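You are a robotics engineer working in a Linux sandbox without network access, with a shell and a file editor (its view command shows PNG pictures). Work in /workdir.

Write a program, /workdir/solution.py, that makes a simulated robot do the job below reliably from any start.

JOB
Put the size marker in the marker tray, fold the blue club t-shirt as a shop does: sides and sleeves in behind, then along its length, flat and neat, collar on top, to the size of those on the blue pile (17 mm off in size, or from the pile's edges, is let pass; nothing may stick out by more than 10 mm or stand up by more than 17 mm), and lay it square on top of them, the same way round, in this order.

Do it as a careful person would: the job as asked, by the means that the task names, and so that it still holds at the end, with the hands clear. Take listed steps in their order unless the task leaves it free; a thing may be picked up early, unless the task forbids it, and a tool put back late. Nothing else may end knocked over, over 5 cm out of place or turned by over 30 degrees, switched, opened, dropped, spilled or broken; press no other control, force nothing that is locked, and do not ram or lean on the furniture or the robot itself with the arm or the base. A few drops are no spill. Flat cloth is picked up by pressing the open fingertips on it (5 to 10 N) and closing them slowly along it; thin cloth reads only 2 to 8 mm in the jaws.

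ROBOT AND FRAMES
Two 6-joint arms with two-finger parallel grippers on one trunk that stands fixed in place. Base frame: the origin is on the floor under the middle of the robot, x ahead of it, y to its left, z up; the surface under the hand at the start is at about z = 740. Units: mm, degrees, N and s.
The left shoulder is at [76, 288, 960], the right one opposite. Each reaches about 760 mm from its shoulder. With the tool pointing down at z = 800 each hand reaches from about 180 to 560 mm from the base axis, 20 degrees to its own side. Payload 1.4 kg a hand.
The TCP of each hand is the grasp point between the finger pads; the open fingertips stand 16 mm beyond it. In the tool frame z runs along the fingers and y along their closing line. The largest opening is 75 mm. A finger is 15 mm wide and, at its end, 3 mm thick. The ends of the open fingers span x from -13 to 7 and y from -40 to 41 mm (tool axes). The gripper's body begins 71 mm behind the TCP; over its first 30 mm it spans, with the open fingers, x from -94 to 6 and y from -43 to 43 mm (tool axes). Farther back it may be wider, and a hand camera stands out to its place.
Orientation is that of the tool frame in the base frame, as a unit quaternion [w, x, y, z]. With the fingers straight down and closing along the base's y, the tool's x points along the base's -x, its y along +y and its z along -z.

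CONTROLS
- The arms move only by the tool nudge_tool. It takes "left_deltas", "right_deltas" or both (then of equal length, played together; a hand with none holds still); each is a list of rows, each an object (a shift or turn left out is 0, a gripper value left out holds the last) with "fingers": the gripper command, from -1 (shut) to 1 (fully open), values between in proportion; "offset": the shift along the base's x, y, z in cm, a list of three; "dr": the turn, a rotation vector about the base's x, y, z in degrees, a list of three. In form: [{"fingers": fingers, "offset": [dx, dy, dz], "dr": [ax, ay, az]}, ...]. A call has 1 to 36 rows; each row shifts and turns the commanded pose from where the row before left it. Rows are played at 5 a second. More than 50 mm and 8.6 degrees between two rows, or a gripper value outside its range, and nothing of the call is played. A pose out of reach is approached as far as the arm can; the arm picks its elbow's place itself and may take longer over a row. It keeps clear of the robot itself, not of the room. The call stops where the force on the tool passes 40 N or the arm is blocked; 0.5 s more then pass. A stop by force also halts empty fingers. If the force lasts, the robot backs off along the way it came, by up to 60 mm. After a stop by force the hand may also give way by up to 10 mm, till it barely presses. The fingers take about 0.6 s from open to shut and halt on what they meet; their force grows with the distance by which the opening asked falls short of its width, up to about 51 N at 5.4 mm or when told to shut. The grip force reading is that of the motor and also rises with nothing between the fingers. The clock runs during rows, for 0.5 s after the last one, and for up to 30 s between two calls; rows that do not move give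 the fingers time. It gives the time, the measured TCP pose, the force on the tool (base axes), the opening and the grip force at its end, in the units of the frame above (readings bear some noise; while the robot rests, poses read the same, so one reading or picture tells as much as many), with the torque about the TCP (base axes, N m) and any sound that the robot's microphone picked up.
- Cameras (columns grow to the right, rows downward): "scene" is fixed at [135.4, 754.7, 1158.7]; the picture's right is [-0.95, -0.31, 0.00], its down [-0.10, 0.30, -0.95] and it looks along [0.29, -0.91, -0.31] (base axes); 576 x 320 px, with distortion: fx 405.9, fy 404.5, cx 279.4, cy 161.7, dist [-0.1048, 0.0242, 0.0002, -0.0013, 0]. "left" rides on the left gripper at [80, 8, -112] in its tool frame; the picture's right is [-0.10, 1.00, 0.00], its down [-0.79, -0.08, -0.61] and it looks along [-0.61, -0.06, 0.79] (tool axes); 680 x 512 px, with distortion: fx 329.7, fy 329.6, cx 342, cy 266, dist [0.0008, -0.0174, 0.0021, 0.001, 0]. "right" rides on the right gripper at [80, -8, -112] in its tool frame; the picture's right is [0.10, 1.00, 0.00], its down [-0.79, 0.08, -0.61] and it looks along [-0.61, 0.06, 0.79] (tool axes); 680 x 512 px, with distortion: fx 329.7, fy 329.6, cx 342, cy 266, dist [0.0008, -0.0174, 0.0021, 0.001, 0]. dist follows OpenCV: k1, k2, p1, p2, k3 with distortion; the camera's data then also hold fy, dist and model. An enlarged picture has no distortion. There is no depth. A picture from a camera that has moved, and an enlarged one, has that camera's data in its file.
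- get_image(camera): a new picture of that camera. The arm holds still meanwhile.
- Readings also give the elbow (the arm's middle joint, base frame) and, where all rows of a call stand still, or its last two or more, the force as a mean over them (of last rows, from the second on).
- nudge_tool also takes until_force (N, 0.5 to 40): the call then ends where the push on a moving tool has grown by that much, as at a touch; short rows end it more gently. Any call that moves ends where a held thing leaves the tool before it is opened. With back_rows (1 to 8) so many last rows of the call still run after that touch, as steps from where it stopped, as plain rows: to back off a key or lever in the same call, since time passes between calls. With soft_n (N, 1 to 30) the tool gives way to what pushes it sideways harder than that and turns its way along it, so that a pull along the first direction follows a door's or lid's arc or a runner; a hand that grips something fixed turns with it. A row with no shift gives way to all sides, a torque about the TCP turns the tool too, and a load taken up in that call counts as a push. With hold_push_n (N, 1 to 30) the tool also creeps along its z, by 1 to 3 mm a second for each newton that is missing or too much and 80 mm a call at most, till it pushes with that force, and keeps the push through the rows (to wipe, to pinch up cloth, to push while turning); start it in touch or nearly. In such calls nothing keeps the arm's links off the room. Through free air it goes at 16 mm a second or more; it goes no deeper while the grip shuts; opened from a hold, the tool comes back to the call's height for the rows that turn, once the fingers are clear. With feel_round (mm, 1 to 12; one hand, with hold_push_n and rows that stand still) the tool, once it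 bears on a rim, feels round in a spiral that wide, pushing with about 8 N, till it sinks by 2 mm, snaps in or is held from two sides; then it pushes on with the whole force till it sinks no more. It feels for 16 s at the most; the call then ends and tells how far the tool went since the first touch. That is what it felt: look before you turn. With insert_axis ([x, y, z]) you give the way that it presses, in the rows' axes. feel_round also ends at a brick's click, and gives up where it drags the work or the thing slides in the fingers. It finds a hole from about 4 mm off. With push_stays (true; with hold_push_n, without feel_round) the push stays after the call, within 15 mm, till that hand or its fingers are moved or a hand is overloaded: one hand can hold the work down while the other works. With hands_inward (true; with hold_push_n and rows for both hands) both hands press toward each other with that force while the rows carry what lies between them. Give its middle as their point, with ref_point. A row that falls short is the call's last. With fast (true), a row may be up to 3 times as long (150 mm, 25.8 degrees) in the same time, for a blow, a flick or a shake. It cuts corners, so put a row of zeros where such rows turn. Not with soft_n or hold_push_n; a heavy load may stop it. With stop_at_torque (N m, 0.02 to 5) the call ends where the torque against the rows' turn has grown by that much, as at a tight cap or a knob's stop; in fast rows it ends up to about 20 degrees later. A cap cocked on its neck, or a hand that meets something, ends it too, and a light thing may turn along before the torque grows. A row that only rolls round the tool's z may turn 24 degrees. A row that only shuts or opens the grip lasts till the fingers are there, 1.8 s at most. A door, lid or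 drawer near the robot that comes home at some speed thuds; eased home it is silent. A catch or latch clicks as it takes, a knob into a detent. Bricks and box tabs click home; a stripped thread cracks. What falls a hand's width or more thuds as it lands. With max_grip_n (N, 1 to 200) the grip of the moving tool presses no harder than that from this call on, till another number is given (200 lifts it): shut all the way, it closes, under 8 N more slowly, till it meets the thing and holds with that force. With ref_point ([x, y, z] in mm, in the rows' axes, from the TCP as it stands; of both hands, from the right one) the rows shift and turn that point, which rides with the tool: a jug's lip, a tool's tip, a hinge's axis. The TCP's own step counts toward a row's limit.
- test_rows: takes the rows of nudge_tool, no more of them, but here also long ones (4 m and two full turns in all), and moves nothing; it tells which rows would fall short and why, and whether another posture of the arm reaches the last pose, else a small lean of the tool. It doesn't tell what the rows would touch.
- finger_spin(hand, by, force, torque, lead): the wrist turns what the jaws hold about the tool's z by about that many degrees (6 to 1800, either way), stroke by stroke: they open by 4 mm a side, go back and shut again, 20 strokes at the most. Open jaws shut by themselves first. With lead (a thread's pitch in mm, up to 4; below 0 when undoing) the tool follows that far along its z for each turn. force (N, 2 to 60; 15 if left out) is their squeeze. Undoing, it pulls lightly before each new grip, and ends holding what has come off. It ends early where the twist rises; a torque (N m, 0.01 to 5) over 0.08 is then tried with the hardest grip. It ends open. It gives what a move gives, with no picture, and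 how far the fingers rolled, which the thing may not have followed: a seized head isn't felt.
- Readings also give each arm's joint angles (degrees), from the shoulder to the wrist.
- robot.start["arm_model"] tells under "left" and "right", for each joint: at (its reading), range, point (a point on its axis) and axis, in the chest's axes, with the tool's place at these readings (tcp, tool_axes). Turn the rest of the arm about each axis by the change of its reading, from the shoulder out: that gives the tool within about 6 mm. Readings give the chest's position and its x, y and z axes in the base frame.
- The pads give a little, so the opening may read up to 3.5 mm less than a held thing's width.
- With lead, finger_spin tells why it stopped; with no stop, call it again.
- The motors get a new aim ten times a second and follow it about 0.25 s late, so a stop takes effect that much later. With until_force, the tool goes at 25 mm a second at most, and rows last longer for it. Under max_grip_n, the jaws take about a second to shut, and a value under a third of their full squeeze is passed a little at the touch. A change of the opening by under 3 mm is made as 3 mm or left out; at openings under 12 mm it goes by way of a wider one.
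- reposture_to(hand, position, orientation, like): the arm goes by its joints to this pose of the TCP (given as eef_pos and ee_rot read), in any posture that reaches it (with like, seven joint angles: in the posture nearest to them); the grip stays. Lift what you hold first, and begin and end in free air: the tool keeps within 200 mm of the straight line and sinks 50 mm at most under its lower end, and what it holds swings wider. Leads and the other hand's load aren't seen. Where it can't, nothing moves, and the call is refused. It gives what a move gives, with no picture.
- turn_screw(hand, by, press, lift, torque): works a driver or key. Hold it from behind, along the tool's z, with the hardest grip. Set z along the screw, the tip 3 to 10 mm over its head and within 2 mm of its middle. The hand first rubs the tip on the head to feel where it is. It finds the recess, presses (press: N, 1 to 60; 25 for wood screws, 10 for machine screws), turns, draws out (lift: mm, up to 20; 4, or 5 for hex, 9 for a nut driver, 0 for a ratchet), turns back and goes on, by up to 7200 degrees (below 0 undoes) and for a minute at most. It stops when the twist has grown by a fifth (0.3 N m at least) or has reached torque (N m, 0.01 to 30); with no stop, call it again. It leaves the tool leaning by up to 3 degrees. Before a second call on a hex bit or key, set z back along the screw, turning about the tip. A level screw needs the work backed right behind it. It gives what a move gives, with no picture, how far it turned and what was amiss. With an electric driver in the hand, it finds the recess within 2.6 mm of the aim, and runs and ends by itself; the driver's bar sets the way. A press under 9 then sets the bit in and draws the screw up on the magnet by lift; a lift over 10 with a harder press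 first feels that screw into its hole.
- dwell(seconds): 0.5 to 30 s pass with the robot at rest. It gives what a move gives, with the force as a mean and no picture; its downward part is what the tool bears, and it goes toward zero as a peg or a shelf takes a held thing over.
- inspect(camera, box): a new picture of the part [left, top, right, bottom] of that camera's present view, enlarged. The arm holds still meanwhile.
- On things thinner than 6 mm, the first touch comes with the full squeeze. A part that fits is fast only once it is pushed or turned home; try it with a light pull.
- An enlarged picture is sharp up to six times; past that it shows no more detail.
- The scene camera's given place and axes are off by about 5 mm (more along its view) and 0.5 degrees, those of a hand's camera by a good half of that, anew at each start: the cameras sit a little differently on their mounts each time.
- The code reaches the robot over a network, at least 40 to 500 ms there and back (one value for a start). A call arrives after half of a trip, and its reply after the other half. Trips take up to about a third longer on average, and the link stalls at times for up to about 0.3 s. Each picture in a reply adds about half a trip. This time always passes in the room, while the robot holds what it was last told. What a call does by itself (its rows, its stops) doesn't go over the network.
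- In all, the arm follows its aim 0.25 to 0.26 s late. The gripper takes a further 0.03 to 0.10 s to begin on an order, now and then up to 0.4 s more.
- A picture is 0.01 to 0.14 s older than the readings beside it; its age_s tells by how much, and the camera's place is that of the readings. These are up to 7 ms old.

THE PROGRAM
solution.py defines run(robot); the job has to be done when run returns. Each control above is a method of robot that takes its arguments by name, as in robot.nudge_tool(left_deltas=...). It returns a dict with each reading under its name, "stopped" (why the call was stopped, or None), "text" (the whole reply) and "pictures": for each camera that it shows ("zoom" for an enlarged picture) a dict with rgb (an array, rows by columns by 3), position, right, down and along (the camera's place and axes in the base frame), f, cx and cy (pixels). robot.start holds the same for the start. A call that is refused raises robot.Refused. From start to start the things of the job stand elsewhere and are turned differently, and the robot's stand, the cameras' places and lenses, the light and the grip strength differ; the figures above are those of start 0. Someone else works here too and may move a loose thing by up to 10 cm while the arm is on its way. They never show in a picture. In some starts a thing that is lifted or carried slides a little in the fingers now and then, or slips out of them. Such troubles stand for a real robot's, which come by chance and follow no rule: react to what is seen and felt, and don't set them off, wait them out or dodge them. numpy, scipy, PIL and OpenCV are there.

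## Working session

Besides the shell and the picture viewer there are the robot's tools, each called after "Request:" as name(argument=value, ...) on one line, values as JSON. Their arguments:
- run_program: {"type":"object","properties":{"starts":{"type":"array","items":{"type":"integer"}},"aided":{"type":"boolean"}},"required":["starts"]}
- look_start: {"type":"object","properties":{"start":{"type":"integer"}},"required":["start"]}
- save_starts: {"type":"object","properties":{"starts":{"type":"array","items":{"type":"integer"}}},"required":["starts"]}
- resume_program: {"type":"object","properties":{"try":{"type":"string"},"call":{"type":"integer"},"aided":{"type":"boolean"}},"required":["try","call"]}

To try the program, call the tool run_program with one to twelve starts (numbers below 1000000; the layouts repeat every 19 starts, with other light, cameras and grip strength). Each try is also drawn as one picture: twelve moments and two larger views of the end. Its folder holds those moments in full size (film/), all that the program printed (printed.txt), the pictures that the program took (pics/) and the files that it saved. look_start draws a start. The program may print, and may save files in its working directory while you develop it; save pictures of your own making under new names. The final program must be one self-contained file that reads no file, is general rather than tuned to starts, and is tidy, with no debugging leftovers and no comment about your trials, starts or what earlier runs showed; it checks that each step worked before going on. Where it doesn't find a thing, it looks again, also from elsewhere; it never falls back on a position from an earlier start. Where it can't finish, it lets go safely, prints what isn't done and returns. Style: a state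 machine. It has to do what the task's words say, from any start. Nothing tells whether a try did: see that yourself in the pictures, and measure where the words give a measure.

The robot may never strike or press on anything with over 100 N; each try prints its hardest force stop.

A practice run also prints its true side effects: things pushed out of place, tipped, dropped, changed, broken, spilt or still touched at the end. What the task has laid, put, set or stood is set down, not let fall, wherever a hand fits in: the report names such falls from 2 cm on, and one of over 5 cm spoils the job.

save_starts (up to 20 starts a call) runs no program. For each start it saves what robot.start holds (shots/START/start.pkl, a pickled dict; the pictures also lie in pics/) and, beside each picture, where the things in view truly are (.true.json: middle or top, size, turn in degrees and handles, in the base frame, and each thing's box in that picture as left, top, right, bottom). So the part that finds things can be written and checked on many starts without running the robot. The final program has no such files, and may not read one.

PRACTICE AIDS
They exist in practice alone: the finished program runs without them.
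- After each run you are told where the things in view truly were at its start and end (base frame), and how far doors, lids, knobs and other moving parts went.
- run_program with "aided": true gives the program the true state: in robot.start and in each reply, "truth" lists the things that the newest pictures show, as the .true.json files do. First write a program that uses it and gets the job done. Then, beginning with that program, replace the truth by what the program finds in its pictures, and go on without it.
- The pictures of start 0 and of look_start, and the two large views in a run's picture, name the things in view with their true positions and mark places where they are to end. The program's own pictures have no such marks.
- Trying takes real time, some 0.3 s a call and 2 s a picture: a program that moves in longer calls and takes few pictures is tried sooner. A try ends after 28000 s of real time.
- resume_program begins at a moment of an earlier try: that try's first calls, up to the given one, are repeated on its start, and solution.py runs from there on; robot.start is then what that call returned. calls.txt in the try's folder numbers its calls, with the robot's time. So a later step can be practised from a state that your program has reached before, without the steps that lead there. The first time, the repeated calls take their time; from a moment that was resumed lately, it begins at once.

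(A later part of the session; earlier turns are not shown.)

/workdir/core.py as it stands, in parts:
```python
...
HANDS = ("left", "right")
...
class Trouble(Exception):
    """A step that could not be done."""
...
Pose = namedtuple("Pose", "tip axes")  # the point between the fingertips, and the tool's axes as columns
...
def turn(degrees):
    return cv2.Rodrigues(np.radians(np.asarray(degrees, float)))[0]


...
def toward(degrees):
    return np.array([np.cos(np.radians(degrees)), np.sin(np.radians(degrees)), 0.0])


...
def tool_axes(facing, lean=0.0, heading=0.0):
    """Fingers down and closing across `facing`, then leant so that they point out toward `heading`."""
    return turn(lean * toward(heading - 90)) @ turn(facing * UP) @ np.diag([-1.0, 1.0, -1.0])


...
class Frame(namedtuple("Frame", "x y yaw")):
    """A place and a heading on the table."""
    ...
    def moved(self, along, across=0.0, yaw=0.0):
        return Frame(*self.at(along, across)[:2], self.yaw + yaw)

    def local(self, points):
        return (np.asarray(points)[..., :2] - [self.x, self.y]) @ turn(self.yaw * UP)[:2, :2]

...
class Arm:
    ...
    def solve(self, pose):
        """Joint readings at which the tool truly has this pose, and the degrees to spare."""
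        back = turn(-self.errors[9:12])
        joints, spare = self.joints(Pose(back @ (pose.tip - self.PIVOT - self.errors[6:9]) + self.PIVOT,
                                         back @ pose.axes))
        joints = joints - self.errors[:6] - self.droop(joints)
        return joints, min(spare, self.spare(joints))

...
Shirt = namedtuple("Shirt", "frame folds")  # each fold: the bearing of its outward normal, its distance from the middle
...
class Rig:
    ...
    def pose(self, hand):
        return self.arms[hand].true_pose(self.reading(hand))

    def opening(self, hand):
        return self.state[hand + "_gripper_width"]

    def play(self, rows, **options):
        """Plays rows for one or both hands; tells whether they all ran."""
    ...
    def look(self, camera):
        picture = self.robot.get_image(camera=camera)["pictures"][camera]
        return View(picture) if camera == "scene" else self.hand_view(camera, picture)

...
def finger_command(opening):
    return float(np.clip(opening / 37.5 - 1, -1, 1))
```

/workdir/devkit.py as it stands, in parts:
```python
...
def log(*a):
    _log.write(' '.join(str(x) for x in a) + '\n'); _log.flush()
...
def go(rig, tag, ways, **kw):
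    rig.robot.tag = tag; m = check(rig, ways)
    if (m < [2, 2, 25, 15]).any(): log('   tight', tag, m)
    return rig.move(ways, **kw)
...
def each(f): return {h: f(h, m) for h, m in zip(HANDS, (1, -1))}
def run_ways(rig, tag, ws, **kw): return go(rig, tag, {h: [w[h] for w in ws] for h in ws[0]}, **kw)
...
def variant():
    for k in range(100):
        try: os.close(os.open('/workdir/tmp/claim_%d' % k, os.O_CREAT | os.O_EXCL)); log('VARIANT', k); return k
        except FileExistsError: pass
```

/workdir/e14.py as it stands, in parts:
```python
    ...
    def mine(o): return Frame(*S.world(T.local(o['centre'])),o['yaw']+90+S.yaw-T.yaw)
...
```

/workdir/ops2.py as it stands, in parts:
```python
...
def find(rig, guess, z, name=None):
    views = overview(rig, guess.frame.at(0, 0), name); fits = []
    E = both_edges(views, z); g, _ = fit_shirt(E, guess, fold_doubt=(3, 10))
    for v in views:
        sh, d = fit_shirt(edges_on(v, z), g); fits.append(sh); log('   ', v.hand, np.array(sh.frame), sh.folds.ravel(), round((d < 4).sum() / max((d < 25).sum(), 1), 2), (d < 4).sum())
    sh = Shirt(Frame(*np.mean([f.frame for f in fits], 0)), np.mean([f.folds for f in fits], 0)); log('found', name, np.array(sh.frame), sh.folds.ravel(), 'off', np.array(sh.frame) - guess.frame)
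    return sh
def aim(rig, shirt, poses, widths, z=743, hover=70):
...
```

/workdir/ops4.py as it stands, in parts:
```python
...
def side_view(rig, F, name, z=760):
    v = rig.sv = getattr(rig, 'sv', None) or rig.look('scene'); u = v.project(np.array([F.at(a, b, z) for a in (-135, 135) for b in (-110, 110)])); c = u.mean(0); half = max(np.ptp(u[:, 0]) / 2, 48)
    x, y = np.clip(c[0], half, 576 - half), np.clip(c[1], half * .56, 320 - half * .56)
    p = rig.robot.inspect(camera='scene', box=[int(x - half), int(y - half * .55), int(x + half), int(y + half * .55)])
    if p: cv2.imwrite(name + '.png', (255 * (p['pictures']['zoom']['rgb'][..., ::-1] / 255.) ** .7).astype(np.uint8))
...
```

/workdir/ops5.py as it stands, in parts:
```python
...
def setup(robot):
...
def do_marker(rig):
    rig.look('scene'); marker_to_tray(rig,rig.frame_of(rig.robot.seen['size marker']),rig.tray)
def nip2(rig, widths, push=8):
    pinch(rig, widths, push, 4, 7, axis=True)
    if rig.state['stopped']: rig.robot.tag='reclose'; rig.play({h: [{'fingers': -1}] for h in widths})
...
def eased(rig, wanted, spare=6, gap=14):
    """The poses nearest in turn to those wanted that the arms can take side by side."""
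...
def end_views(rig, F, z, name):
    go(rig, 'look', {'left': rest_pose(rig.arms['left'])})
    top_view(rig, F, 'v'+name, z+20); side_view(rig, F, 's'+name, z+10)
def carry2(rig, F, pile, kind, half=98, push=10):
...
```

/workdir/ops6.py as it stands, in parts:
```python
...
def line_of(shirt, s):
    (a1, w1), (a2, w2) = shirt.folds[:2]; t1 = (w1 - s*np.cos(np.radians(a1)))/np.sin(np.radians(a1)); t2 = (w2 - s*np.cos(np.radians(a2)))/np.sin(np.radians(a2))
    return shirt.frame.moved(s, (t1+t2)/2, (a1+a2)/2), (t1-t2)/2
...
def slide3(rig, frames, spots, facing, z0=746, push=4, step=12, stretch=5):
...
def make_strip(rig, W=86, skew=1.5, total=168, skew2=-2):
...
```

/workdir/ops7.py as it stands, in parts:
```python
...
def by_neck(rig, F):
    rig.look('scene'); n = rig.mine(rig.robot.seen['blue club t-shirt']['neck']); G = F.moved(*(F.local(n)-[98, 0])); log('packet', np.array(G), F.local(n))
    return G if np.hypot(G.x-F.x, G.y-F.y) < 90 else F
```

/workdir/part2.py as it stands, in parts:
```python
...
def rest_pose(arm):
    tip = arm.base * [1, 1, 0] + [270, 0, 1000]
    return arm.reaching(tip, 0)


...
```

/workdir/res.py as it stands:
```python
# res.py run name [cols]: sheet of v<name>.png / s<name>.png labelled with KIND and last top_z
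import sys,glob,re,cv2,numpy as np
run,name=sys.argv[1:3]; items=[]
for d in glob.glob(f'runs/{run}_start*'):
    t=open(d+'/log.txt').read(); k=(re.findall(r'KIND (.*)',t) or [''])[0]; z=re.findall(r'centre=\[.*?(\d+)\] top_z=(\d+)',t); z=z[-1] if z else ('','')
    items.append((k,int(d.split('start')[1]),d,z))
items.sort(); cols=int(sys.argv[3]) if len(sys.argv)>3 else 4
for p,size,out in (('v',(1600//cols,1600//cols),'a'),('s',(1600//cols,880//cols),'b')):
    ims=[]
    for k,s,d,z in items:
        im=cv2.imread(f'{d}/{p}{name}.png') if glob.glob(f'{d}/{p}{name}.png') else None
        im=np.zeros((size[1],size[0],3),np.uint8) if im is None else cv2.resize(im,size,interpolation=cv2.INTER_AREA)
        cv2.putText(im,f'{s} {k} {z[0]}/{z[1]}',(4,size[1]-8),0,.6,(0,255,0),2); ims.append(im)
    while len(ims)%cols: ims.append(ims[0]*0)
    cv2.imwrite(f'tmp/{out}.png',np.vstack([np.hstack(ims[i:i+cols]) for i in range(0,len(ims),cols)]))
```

View /workdir/tmp/a.png

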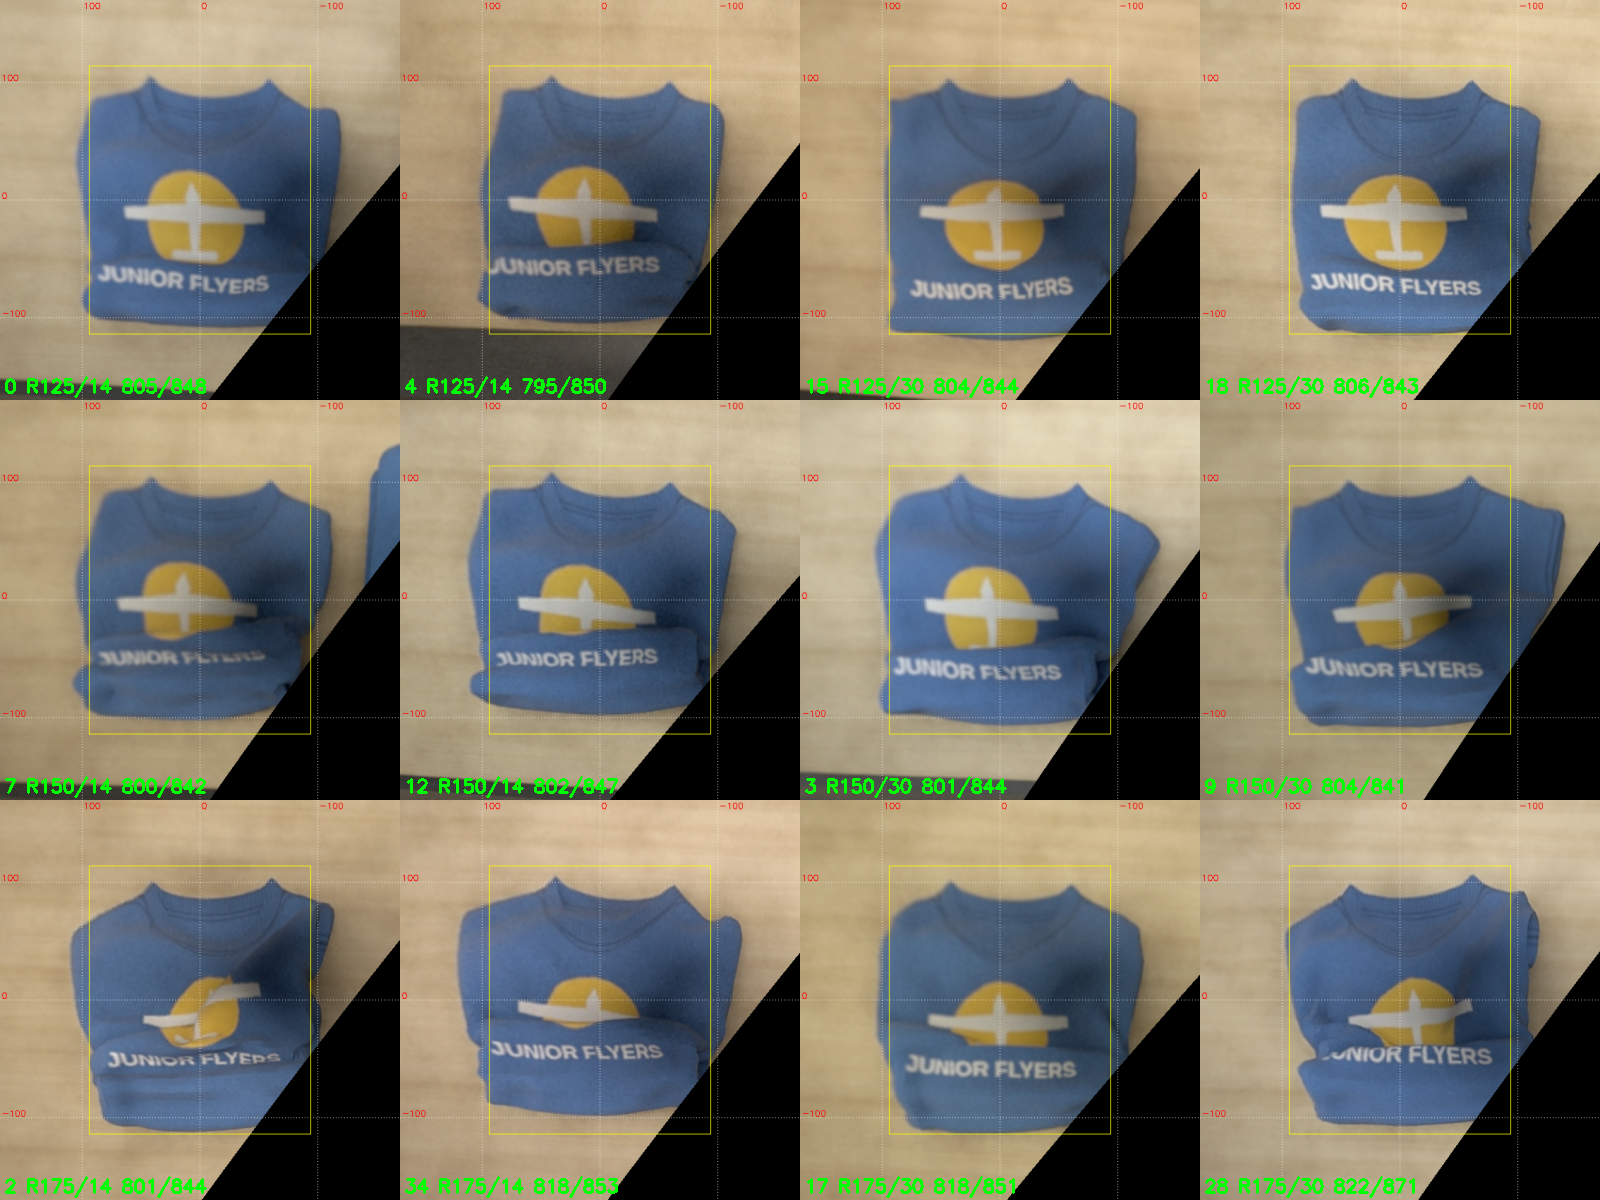

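View /workdir/tmp/b.png

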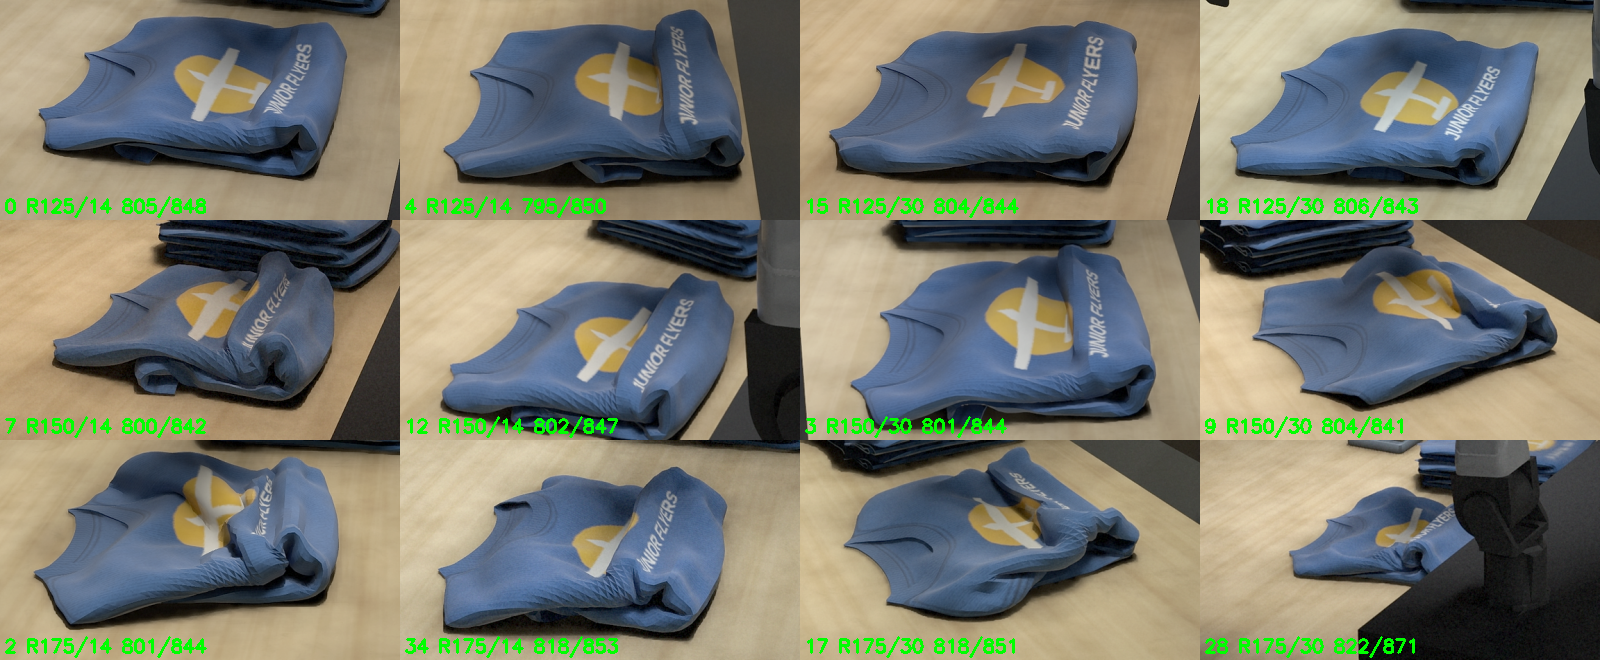

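```bash
cd /workdir && python3 res.py 021 4a && grep -A32 "found v4" runs/021_start15/log.txt | cut -c1-260; for s in 0 4 15 18 7 12 3 9 2 34 17 28; do grep -B1 "^packet" runs/021_start$s/log.txt | tr '\n' ' ' | cut -c1-330; echo; done
```

```text
found v4 [553.5  30.9   2.3] [ 91.9  82.8 -89.1 106.9] off [ 3.5 10.9 -3.7]
51 [hover] t=117.4 rt=3  | l [534.3  85.3 822.5] F[-5  1  0] w39.5 g0.0 | r [546.5 -43.5 825.8] F[-5 -2  0] w39.5 g0.0
    hover left [-4.   4.2  0. ] 150 72
    hover right [1.3 6.7 0. ] 58 34
   tight above [ 25.   -1.3  28.1 193. ]
54 [above] t=119.9 rt=2  | l [532.6  83.3 773.3] F[-4  1  0] w39.5 g0.1 | r [550.2 -36.2 775. ] F[-5 -3 -1] w39.5 g0.1
   tight near [ 27.4  -2.7  28.1 189.4]
55 [near] t=121.2 rt=5  | l [536.9  79.7 754.9] F[-1  0  1] w39.5 g0.1 | r [539.4 -38.  748.5] F[4 2 3] w39.5 g0.0
    aim (array([536.2,  82. , 750. ]), array([ 0.8, -2.4,  4.9])) (array([549.2, -34.8, 750. ]), array([-9.8, -3.2, -1.5]))
56 [pinch {'left': 40, 'right': 40} push10 n4 wait7] t=129.7 rt=90  | l [540.9  75.5 743.5] F[-2  2 10] w8.2 g9.4 | r [545.3 -31.4 745.1] F[-4 -4 11] w6.9 g6.3
   truth centre=[564, 26, 747] top_z=766 own_corners=[[360, 34, 741], [355, -40, 741], [660, 70, 745], [672, -17, 741]] lies_open=0.49 neck=[746, 42, 742]
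span 119.59518126583492 107.07090964161056
57 [lift] t=132.4 rt=29  | l [587.7  88.9 857.6] F[ 1  0 -1] w7.5 g6.6 | r [590.4 -37.6 854.2] F[ 5  3 -1] w3.6 g50.1
   truth centre=[601, 33, 781] top_z=871 own_corners=[[467, 50, 742], [458, -21, 741], [650, 71, 750], [651, -11, 741]] lies_open=0.36 neck=[739, 41, 742]
   truth centre=[601, 33, 781] top_z=869 own_corners=[[467, 50, 742], [458, -21, 741], [650, 71, 750], [651, -11, 741]] lies_open=0.36 neck=[739, 41, 742]
   truth centre=[601, 33, 781] top_z=870 own_corners=[[467, 50, 742], [458, -21, 741], [650, 71, 750], [651, -11, 741]] lies_open=0.36 neck=[739, 41, 742]
61 [roll] t=138.0 rt=40  | l [262.1  68.3 765.8] F[0 0 2] w7.5 g6.1 | r [273.8 -58.3 767.5] F[-1  0  3] w3.6 g50.2
   truth centre=[322, 13, 754] top_z=783 own_corners=[[297, 33, 741], [288, -30, 741], [367, 38, 745], [374, -15, 741]] lies_open=0.28 neck=[444, 29, 742]
62 [open] t=144.1 rt=66  | l [261.8  67.6 765.4] F[-1  0  2] w26.5 g0.2 | r [273.9 -56.7 767. ] F[-1 -2  1] w25.7 g0.0
   truth centre=[323, 13, 754] top_z=784 own_corners=[[298, 32, 741], [289, -30, 741], [367, 38, 745], [374, -15, 741]] lies_open=0.28 neck=[444, 29, 742]
63 [off] t=146.2 rt=20  | l [253.1  84.8 839.2] F[ 0  0 -1] w26.5 g0.1 | r [266.7 -78.9 838.9] F[ 0  0 -1] w25.7 g0.1
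   truth centre=[319, 13, 754] top_z=785 own_corners=[[298, 33, 741], [288, -30, 741], [367, 38, 745], [374, -15, 741]] lies_open=0.3 neck=[444, 29, 742]
packet [342.6  18.5   3.7] [78.2  9.3]
65 [look] t=150.3 rt=4  | l [ 330.2  299.7 1000.6] F[-2  0 -1] w26.5 g0.1
66 [look] t=151.4 rt=1  | l [ 326.6  300.1 1000.3] F[-2  0 -1] w26.5 g0.0
67 [look] t=153.7 rt=2  | r [ 282.7  -46.6 1012. ] F[-1 -2 -1] w75.0 g0.1
70 [rest] t=157.5 rt=3  | l [327.3 300.  999.7] F[-1  0  0] w26.5 g0.1 | r [ 325.  -303.6  997.6] F[-3  0 -1] w75.0 g0.1
71 [above] t=161.6 rt=4  | l [384.   92.5 781. ] F[0 0 1] w51.5 g0.0 | r [392.  -50.1 784.1] F[0 0 1] w52.0 g0.0
72 [near] t=163.1 rt=5  | l [388.5  85.1 758.3] F[0 1 2] w51.5 g0.1 | r [395.9 -43.8 758.2] F[ 0 -1  1] w52.0 g0.1
    aim (array([386.3,  87.4, 755. ]), array([ 2.3, -2.3,  3.3])) (array([394.8, -44.3, 755. ]), array([1.2, 0.5, 3.2]))
73 [pinch {'left': 52, 'right': 52} push10 n4 wait7] t=172.2 rt=113  | l [387.   78.7 743.1] F[-3  3  9] w4.9 g49.9 | r [390.6 -38.9 744.7] F[-1 -1 11] w6.8 g19.9
   truth centre=[327, 15, 754] top_z=786 own_corners=[[299, 34, 741], [288, -30, 741], [373, 38, 745], [381, -12, 741]] lies_open=0.24 neck=[424, 27, 742]
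span 121.6032890602647
   truth centre=[318, 6, 753] top_z=780 own_corners=[[345, 46, 741], [340, -44, 741], [361, 20, 757], [370, -24, 755]] lies_open=0.3 neck=[432, 17, 742] packet [344.4  10.9   3.3] [75.3  9.9] 

   truth centre=[314, 13, 756] top_z=789 own_corners=[[312, 36, 741], [323, -15, 741], [356, 42, 758], [355, -41, 761]] lies_open=0.26 neck=[429, 15, 742] packet [338.8  13.2   2. ] [68.5 -3.7] 

   truth centre=[319, 13, 754] top_z=785 own_corners=[[298, 33, 741], [288, -30, 741], [367, 38, 745], [374, -15, 741]] lies_open=0.3 neck=[444, 29, 742] packet [342.6  18.5   3.7] [78.2  9.3] 

   truth centre=[337, 6, 754] top_z=782 own_corners=[[333, 21, 741], [340, -48, 741], [379, 35, 753], [399, -26, 741]] lies_open=0.3 neck=[455, 25, 742] packet [348.7  19.1   4.1] [80.2 17.9] 

   truth centre=[317, 26, 758] top_z=795 own_corners=[[342, 60, 741], [318, 3, 741], [377, 35, 746], [355, 30, 754]] lies_open=0.27 neck=[430, 25, 742] packet [342.7  21.7   1.6] [64.9  0. ] 

   truth centre=[321, 2, 755] top_z=787 own_corners=[[342, 35, 741], [325, -43, 741], [359, 16, 762], [378, -23, 746]] lies_open=0.27 neck=[430, 3, 742] packet [336.4  -2.    4. ] [61.1 -0.7] 

   truth centre=[309, 19, 756] top_z=792 own_corners=[[339, 57, 742], [308, 13, 741], [372, 12, 742], [359, -14, 741]] lies_open=0.29 neck=[421, 19, 742] packet [333.5  12.8   0.8] [61.2  1.7] 

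   truth centre=[331, 21, 756] top_z=792 own_corners=[[350, 52, 742], [327, 4, 741], [400, 8, 741], [372, 0, 742]] lies_open=0.3 neck=[448, 35, 742] packet [345.3  34.1   0.9] [73.8 20.4] 

   truth centre=[345, 27, 756] top_z=791 own_corners=[[421, 76, 744], [381, -5, 741], [389, 23, 753], [406, 29, 745]] lies_open=0.29 neck=[460, 30, 742] packet [358.   25.1   1.7] [65.5 10.2] 

   truth centre=[351, 23, 755] top_z=788 own_corners=[[406, 63, 742], [427, -18, 742], [399, 25, 754], [426, 23, 754]] lies_open=0.28 neck=[452, 18, 742] packet [352.2  10.7   2. ] [60.7 -0.5] 

   truth centre=[352, 5, 754] top_z=792 own_corners=[[433, 38, 746], [413, -28, 741], [396, 8, 752], [411, 15, 746]] lies_open=0.29 neck=[467, 17, 742] packet [360.8  16.3   3.7] [70.7 10.5] 

   truth centre=[344, 23, 754] top_z=792 own_corners=[[420, 65, 748], [419, -8, 741], [399, 18, 754], [392, 11, 746]] lies_open=0.28 neck=[457, 37, 742] packet [355.6  34.4   1.7] [64.3 27.1] 
```

View /workdir/tmp/b.png

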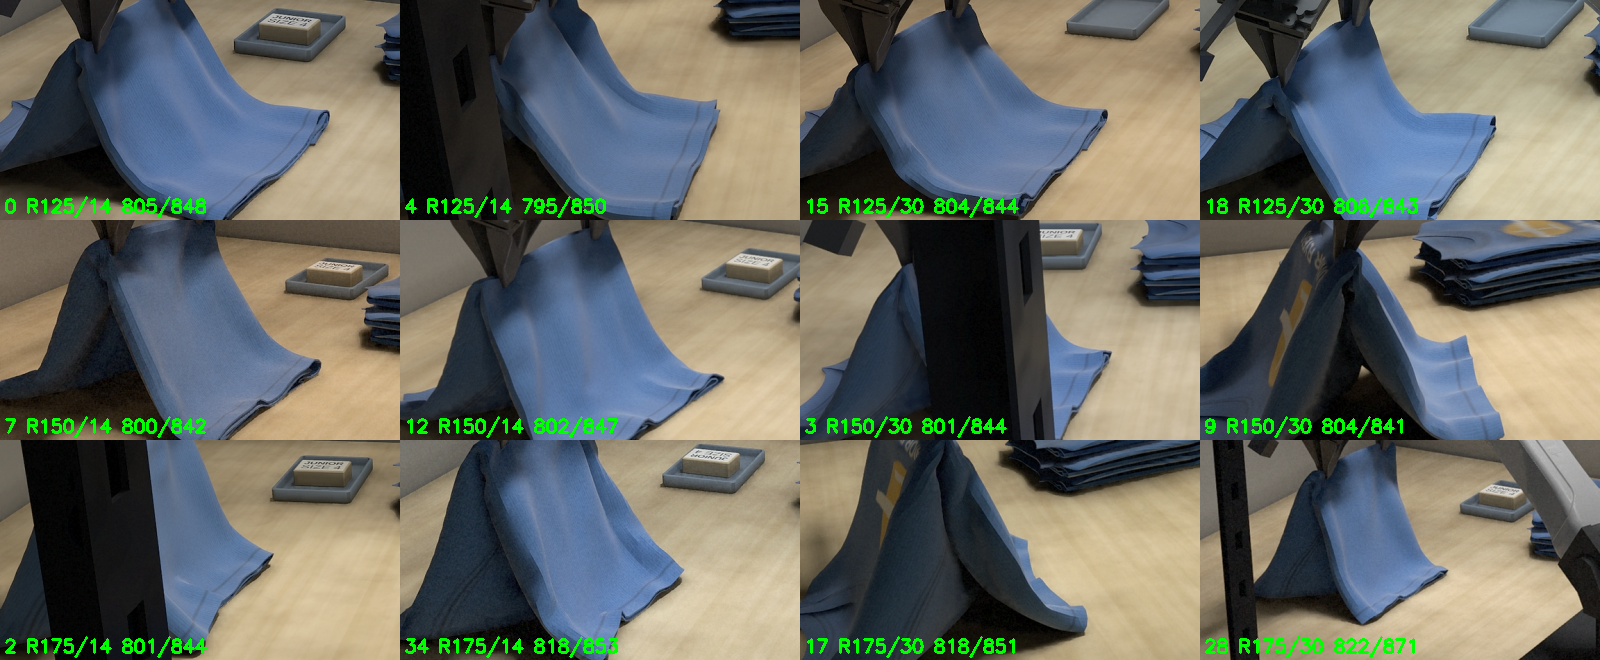

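```bash
cd /workdir
cat crop.py | head -20; grep -h "found v4" runs/021_*/log.txt; python3 - <<'E'
import cv2,numpy as np
ims=[]
for s in (0,2,3,4,7,9,12,15):
    im=cv2.imread(f'/workdir/runs/021_start{s}/v4.png'); ims.append(im[:470,200:500])
cv2.imwrite('/workdir/tmp/a.png',np.vstack([np.hstack(ims[:4]),np.hstack(ims[4:])]))
E
```

```text
import sys,glob,cv2,numpy as np
# crop.py out run cols width name...
out,run,cols,w=sys.argv[1],sys.argv[2],int(sys.argv[3]),int(sys.argv[4]); ims=[]
for name in sys.argv[5:]:
  for d in sorted(glob.glob(f'runs/{run}_*'),key=lambda d:int(d.split('start')[1])):
    im=cv2.imread(f'{d}/{name}.png')
    if im is None: continue
    if im.shape[1]==700:
        m=cv2.erode(((im[...,0].astype(int)-im[...,2])>25).astype(np.uint8),np.ones((5,5))); n,l,st,c=cv2.connectedComponentsWithStats(m)
        k=1+np.argmax(st[1:,4]*(np.abs(c[1:,0]-350)<200)) if n>1 else 0; R=int(__import__('os').environ.get('R',270))
        im=cv2.getRectSubPix(im,(2*R,2*R),(float(st[k,0]+st[k,2]/2),float(st[k,1]+st[k,3]/2)))
    im=cv2.resize(im,(w,int(w*im.shape[0]/im.shape[1])),interpolation=cv2.INTER_AREA); cv2.putText(im,d.split('start')[1]+' '+name,(4,w//12),0,w/500,(0,0,255),2); ims.append(im)
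H=max(i.shape[0] for i in ims); ims=[np.pad(i,((0,H-i.shape[0]),(0,0),(0,0))) for i in ims]; ims+=[ims[0]*0]*(-len(ims)%cols)
cv2.imwrite(out,np.vstack([np.hstack(ims[i:i+cols]) for i in range(0,len(ims),cols)]))
found v4 [554.2  33.3   2.6] [ 90.3  78.7 -88.8 110.3] off [ 4.2 13.3 -3.4]
found v4 [553.5  33.9   3.5] [ 90.6  77.6 -89.6 107.5] off [ 3.5 13.9 -2.5]
found v4 [553.5  30.9   2.3] [ 91.9  82.8 -89.1 106.9] off [ 3.5 10.9 -3.7]
found v4 [548.9  37.6   4.5] [ 88.6  76.2 -90.2 105.4] off [-1.1 17.6 -1.5]
found v4 [554.1  32.8   2.6] [ 92.1  73.9 -89.1 109.6] off [ 4.1 12.8 -3.4]
found v4 [556.9  34.7   0.3] [ 91.3  76.6 -88.4 100.1] off [ 6.9 14.7 -5.7]
found v4 [552.7  36.6   1.5] [ 91.1  79.8 -90.6 105.5] off [ 2.7 16.6 -4.5]
found v4 [544.6  35.6   1.3] [ 90.3  77.4 -91.5  99.9] off [-5.4 15.6 -4.7]
found v4 [553.5  33.3   3.2] [ 90.6  77.8 -93.  105.7] off [ 3.5 13.3 -2.8]
found v4 [554.   30.6   2.7] [ 90.6  80.1 -91.9  97.1] off [ 4.  10.6 -3.3]
found v4 [556.2  43.7   0.3] [ 92.4  81.8 -89.8 100.8] off [ 6.2 23.7 -5.7]
found v4 [550.9  33.    3.4] [ 89.1  82.2 -94.1 100.6] off [ 0.9 13.  -2.6]
```

View /workdir/tmp/a.png

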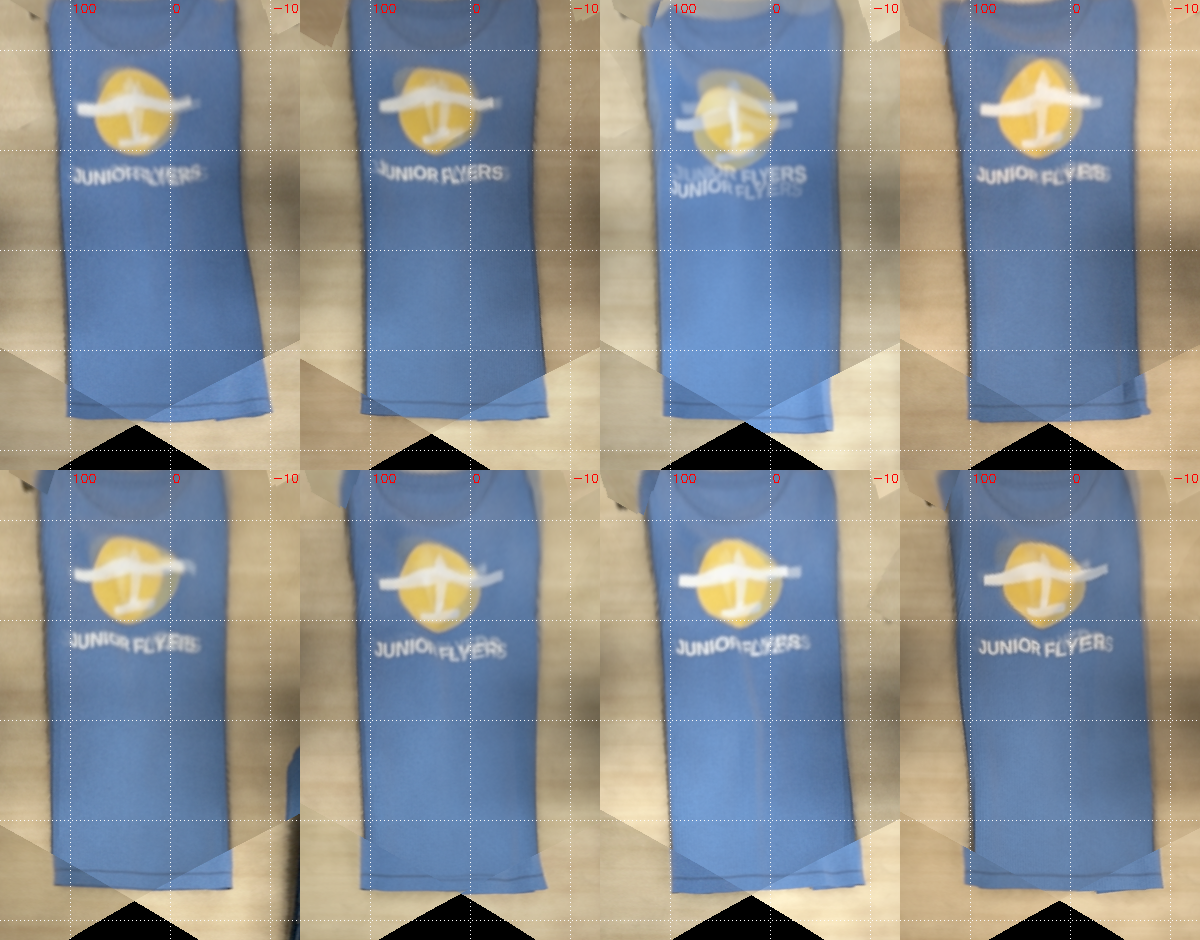

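```bash
cd /workdir && cat >> ops7.py <<'E'
def corners(rig, F, d, t, z, delta, lean, pitch=0):
    return eased(rig, each(lambda h, m: Pose(F.at(d, m*t, z), turn(pitch*toward(F.yaw-90)) @ tool_axes(F.yaw+m*(delta-90), lean, F.yaw+m*(delta-90)))))
def hem_of(rig, F):
    rig.look('scene'); c = F.local(rig.mine(np.array(rig.robot.seen['blue club t-shirt']['own_corners']))); log('tips', c.ravel()); return c[:2, 0].mean()
def halveS(rig, shirt, delta=45, a=24, b=24, w=44, push=10, step=18):
    sp = 205-a; F, half = line_of(shirt, sp); t = half-b; W = {h: w for h in HANDS}
    lean = next(l for l in range(26, 60, 2) if all(rig.arms[h].solve(Pose(F.at(0, m*t, 760), tool_axes(F.yaw+m*(delta-90), l, F.yaw+m*(delta-90))))[1] > 8 for h, m in zip(HANDS, (1, -1)))); log('lean', lean)
    aim(rig, shirt, corners(rig, F, 0, t, 749, delta, lean), W, 748); nip2(rig, W, push)
    l, r = rig.pose('left').tip, rig.pose('right').tip; log('span', 2*t, np.linalg.norm(l-r))
    if min(rig.opening(h) for h in HANDS) < 1.3: raise Trouble('missed')
    F = Frame(*((l+r)/2)[:2], F.yaw); t = max(t, np.linalg.norm(l-r)/2); L = 226+sp-6; xt = 505-F.x
    def at(d, z, pitch=0, p=1.5): return corners(rig, F, d, t+p, 741+z, delta, lean, pitch)
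    run_ways(rig, 'lift', [at(-2, 35), at(xt*.25, 150, 5), at(xt*.65, 300, 15), at(xt, L+25, 25)], step=24)
    hem_of(rig, F); side_view(rig, F.moved(xt), 's4a', 830)
    run_ways(rig, 'lay', [at(xt-25, L-5, 22), at(xt-85, L-50, 14), at(xt-160, L-115, 6), at(xt-250, 200, 0)], step=step)
    hem = hem_of(rig, F); log('hem', hem-xt); side_view(rig, F.moved(xt-120), 's4b', 790)
    if not -70 < hem-xt < 40: hem = xt-20
    e = hem-(208-sp); R = sp+8; xf = e-R
    run_ways(rig, 'fold', [at(xf+R*np.sin(k)*q, 22+(R-8)*np.cos(k)*q, 0) for k, q in zip(np.radians([10, 35, 60, 78]), (.97, .95, .96, .98))]+[at(e, 20, 0, 0)], step=step)
    rig.robot.tag = 'open'; rig.play(each(lambda h, m: [{'fingers': finger_command(w*.65)}] * 2))
    run_ways(rig, 'off', [at(e+4, 45, 0, 4), at(e, 110, 0, 15)], step=15)
    return F.moved(e+227-sp-114)
E
cat > e18.py <<'E'
def run(robot):
    V=variant(); rig=setup(robot); delta,a,b=[(45,22,22),(30,22,26),(85,28,20),(45,34,30)][V%4]; log('KIND',f'S{delta}/{a}/{b}')
    do_marker(rig)
    sh=make_strip(rig,W=88,skew=2,total=168,skew2=-3.5)
    goal=Frame(max(200,rig.edge+5)+222,12,2)
    slide3(rig,[sh.frame,Frame((sh.frame.x+goal.x)/2,sh.frame.y-10,30),goal],{'left':np.array((130,25)),'right':np.array((-120,-25))},{'left':-40,'right':-20})
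    sh=find(rig,Shirt(goal._replace(yaw=4),sh.folds),749,'v4')
    F=by_neck(rig,halveS(rig,sh,delta,a,b))
    end_views(rig,F,740,'5')
    go(rig,'rest',{h:rest_pose(rig.arms[h]) for h in HANDS})
    carry2(rig,F,rig.pile,1)
    end_views(rig,rig.pile,802,'6')
E
./mk.sh ops2.py ops3.py ops4.py ops5.py ops6.py ops7.py e18.py && for v in 0 1 2; do python3 fake.py 7,4 $v; grep -E "===|tight|check|lean|eased" tmp/dry/log.txt; done; rm -f tmp/claim_*
```

```text
=== layout 7
   check [ 13.3  12.2 203.1  52.9]
   check [13.7 11.3 90.5 35.4]
lean 32
=== layout 4
   tight carry [  7.1   1.7 435.  122.8]
   check [ 12.3  10.8 237.6  97.2]
   check [15.7 35.6 85.1 56.2]
lean 40
     eased [-7.6 -3.2 -2.1 -5.4  2.7 -9.4] 0.0
     eased [-5.6 -2.2 -1.6 -5.6  3.3 -9.2] 0.0
     eased [-8.8 -4.9 -1.2 -1.   0.4 -2.1] 0.0
     eased [-11.4  -7.    0.    0.    0.    0. ] 0.0
     eased [-14.7  -9.7   1.9   0.    0.    0. ] 0.0
     eased [-15.4 -10.2   2.    0.    0.    0. ] 0.0
     eased [-17.5 -11.4   2.2   0.    0.    0. ] 0.0
=== layout 7
   check [ 13.3  12.2 203.1  52.9]
   check [13.7 11.3 90.5 35.4]
lean 36
=== layout 4
   tight carry [  7.1   1.7 435.  122.8]
   check [ 12.3  10.8 237.6  97.2]
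   check [15.7 35.6 85.1 56.2]
lean 46
     eased [-7.6 -3.2 -2.1 -5.4  2.7 -9.4] 0.0
     eased [-5.6 -2.2 -1.6 -5.6  3.3 -9.2] 0.0
     eased [-8.8 -4.9 -1.2 -1.   0.4 -2.1] 0.0
     eased [-11.4  -7.    0.    0.    0.    0. ] 0.0
     eased [-14.7  -9.7   1.9   0.    0.    0. ] 0.0
     eased [-15.4 -10.2   2.    0.    0.    0. ] 0.0
     eased [-17.5 -11.4   2.2   0.    0.    0. ] 0.0
=== layout 7
   check [ 13.3  12.2 203.1  52.9]
   check [13.7 11.3 90.5 35.4]
lean 30
=== layout 4
   tight carry [  7.1   1.7 435.  122.8]
   check [ 12.3  10.8 237.6  97.2]
   check [15.7 35.6 85.1 56.2]
lean 36
     eased [-7.6 -3.2 -2.1 -5.4  2.7 -9.4] 0.0
     eased [-5.6 -2.2 -1.6 -5.6  3.3 -9.2] 0.0
     eased [-8.8 -4.9 -1.2 -1.   0.4 -2.1] 0.0
     eased [-11.4  -7.    0.    0.    0.    0. ] 0.0
     eased [-14.7  -9.7   1.9   0.    0.    0. ] 0.0
     eased [-15.4 -10.2   2.    0.    0.    0. ] 0.0
     eased [-17.5 -11.4   2.2   0.    0.    0. ] 0.0
```

```bash
cd /workdir && sed -i 's/max(200,rig.edge+5)+222/max(195,rig.edge-15)+222/' e18.py && ./mk.sh ops2.py ops3.py ops4.py ops5.py ops6.py ops7.py e18.py
```

```text
(no output)
```

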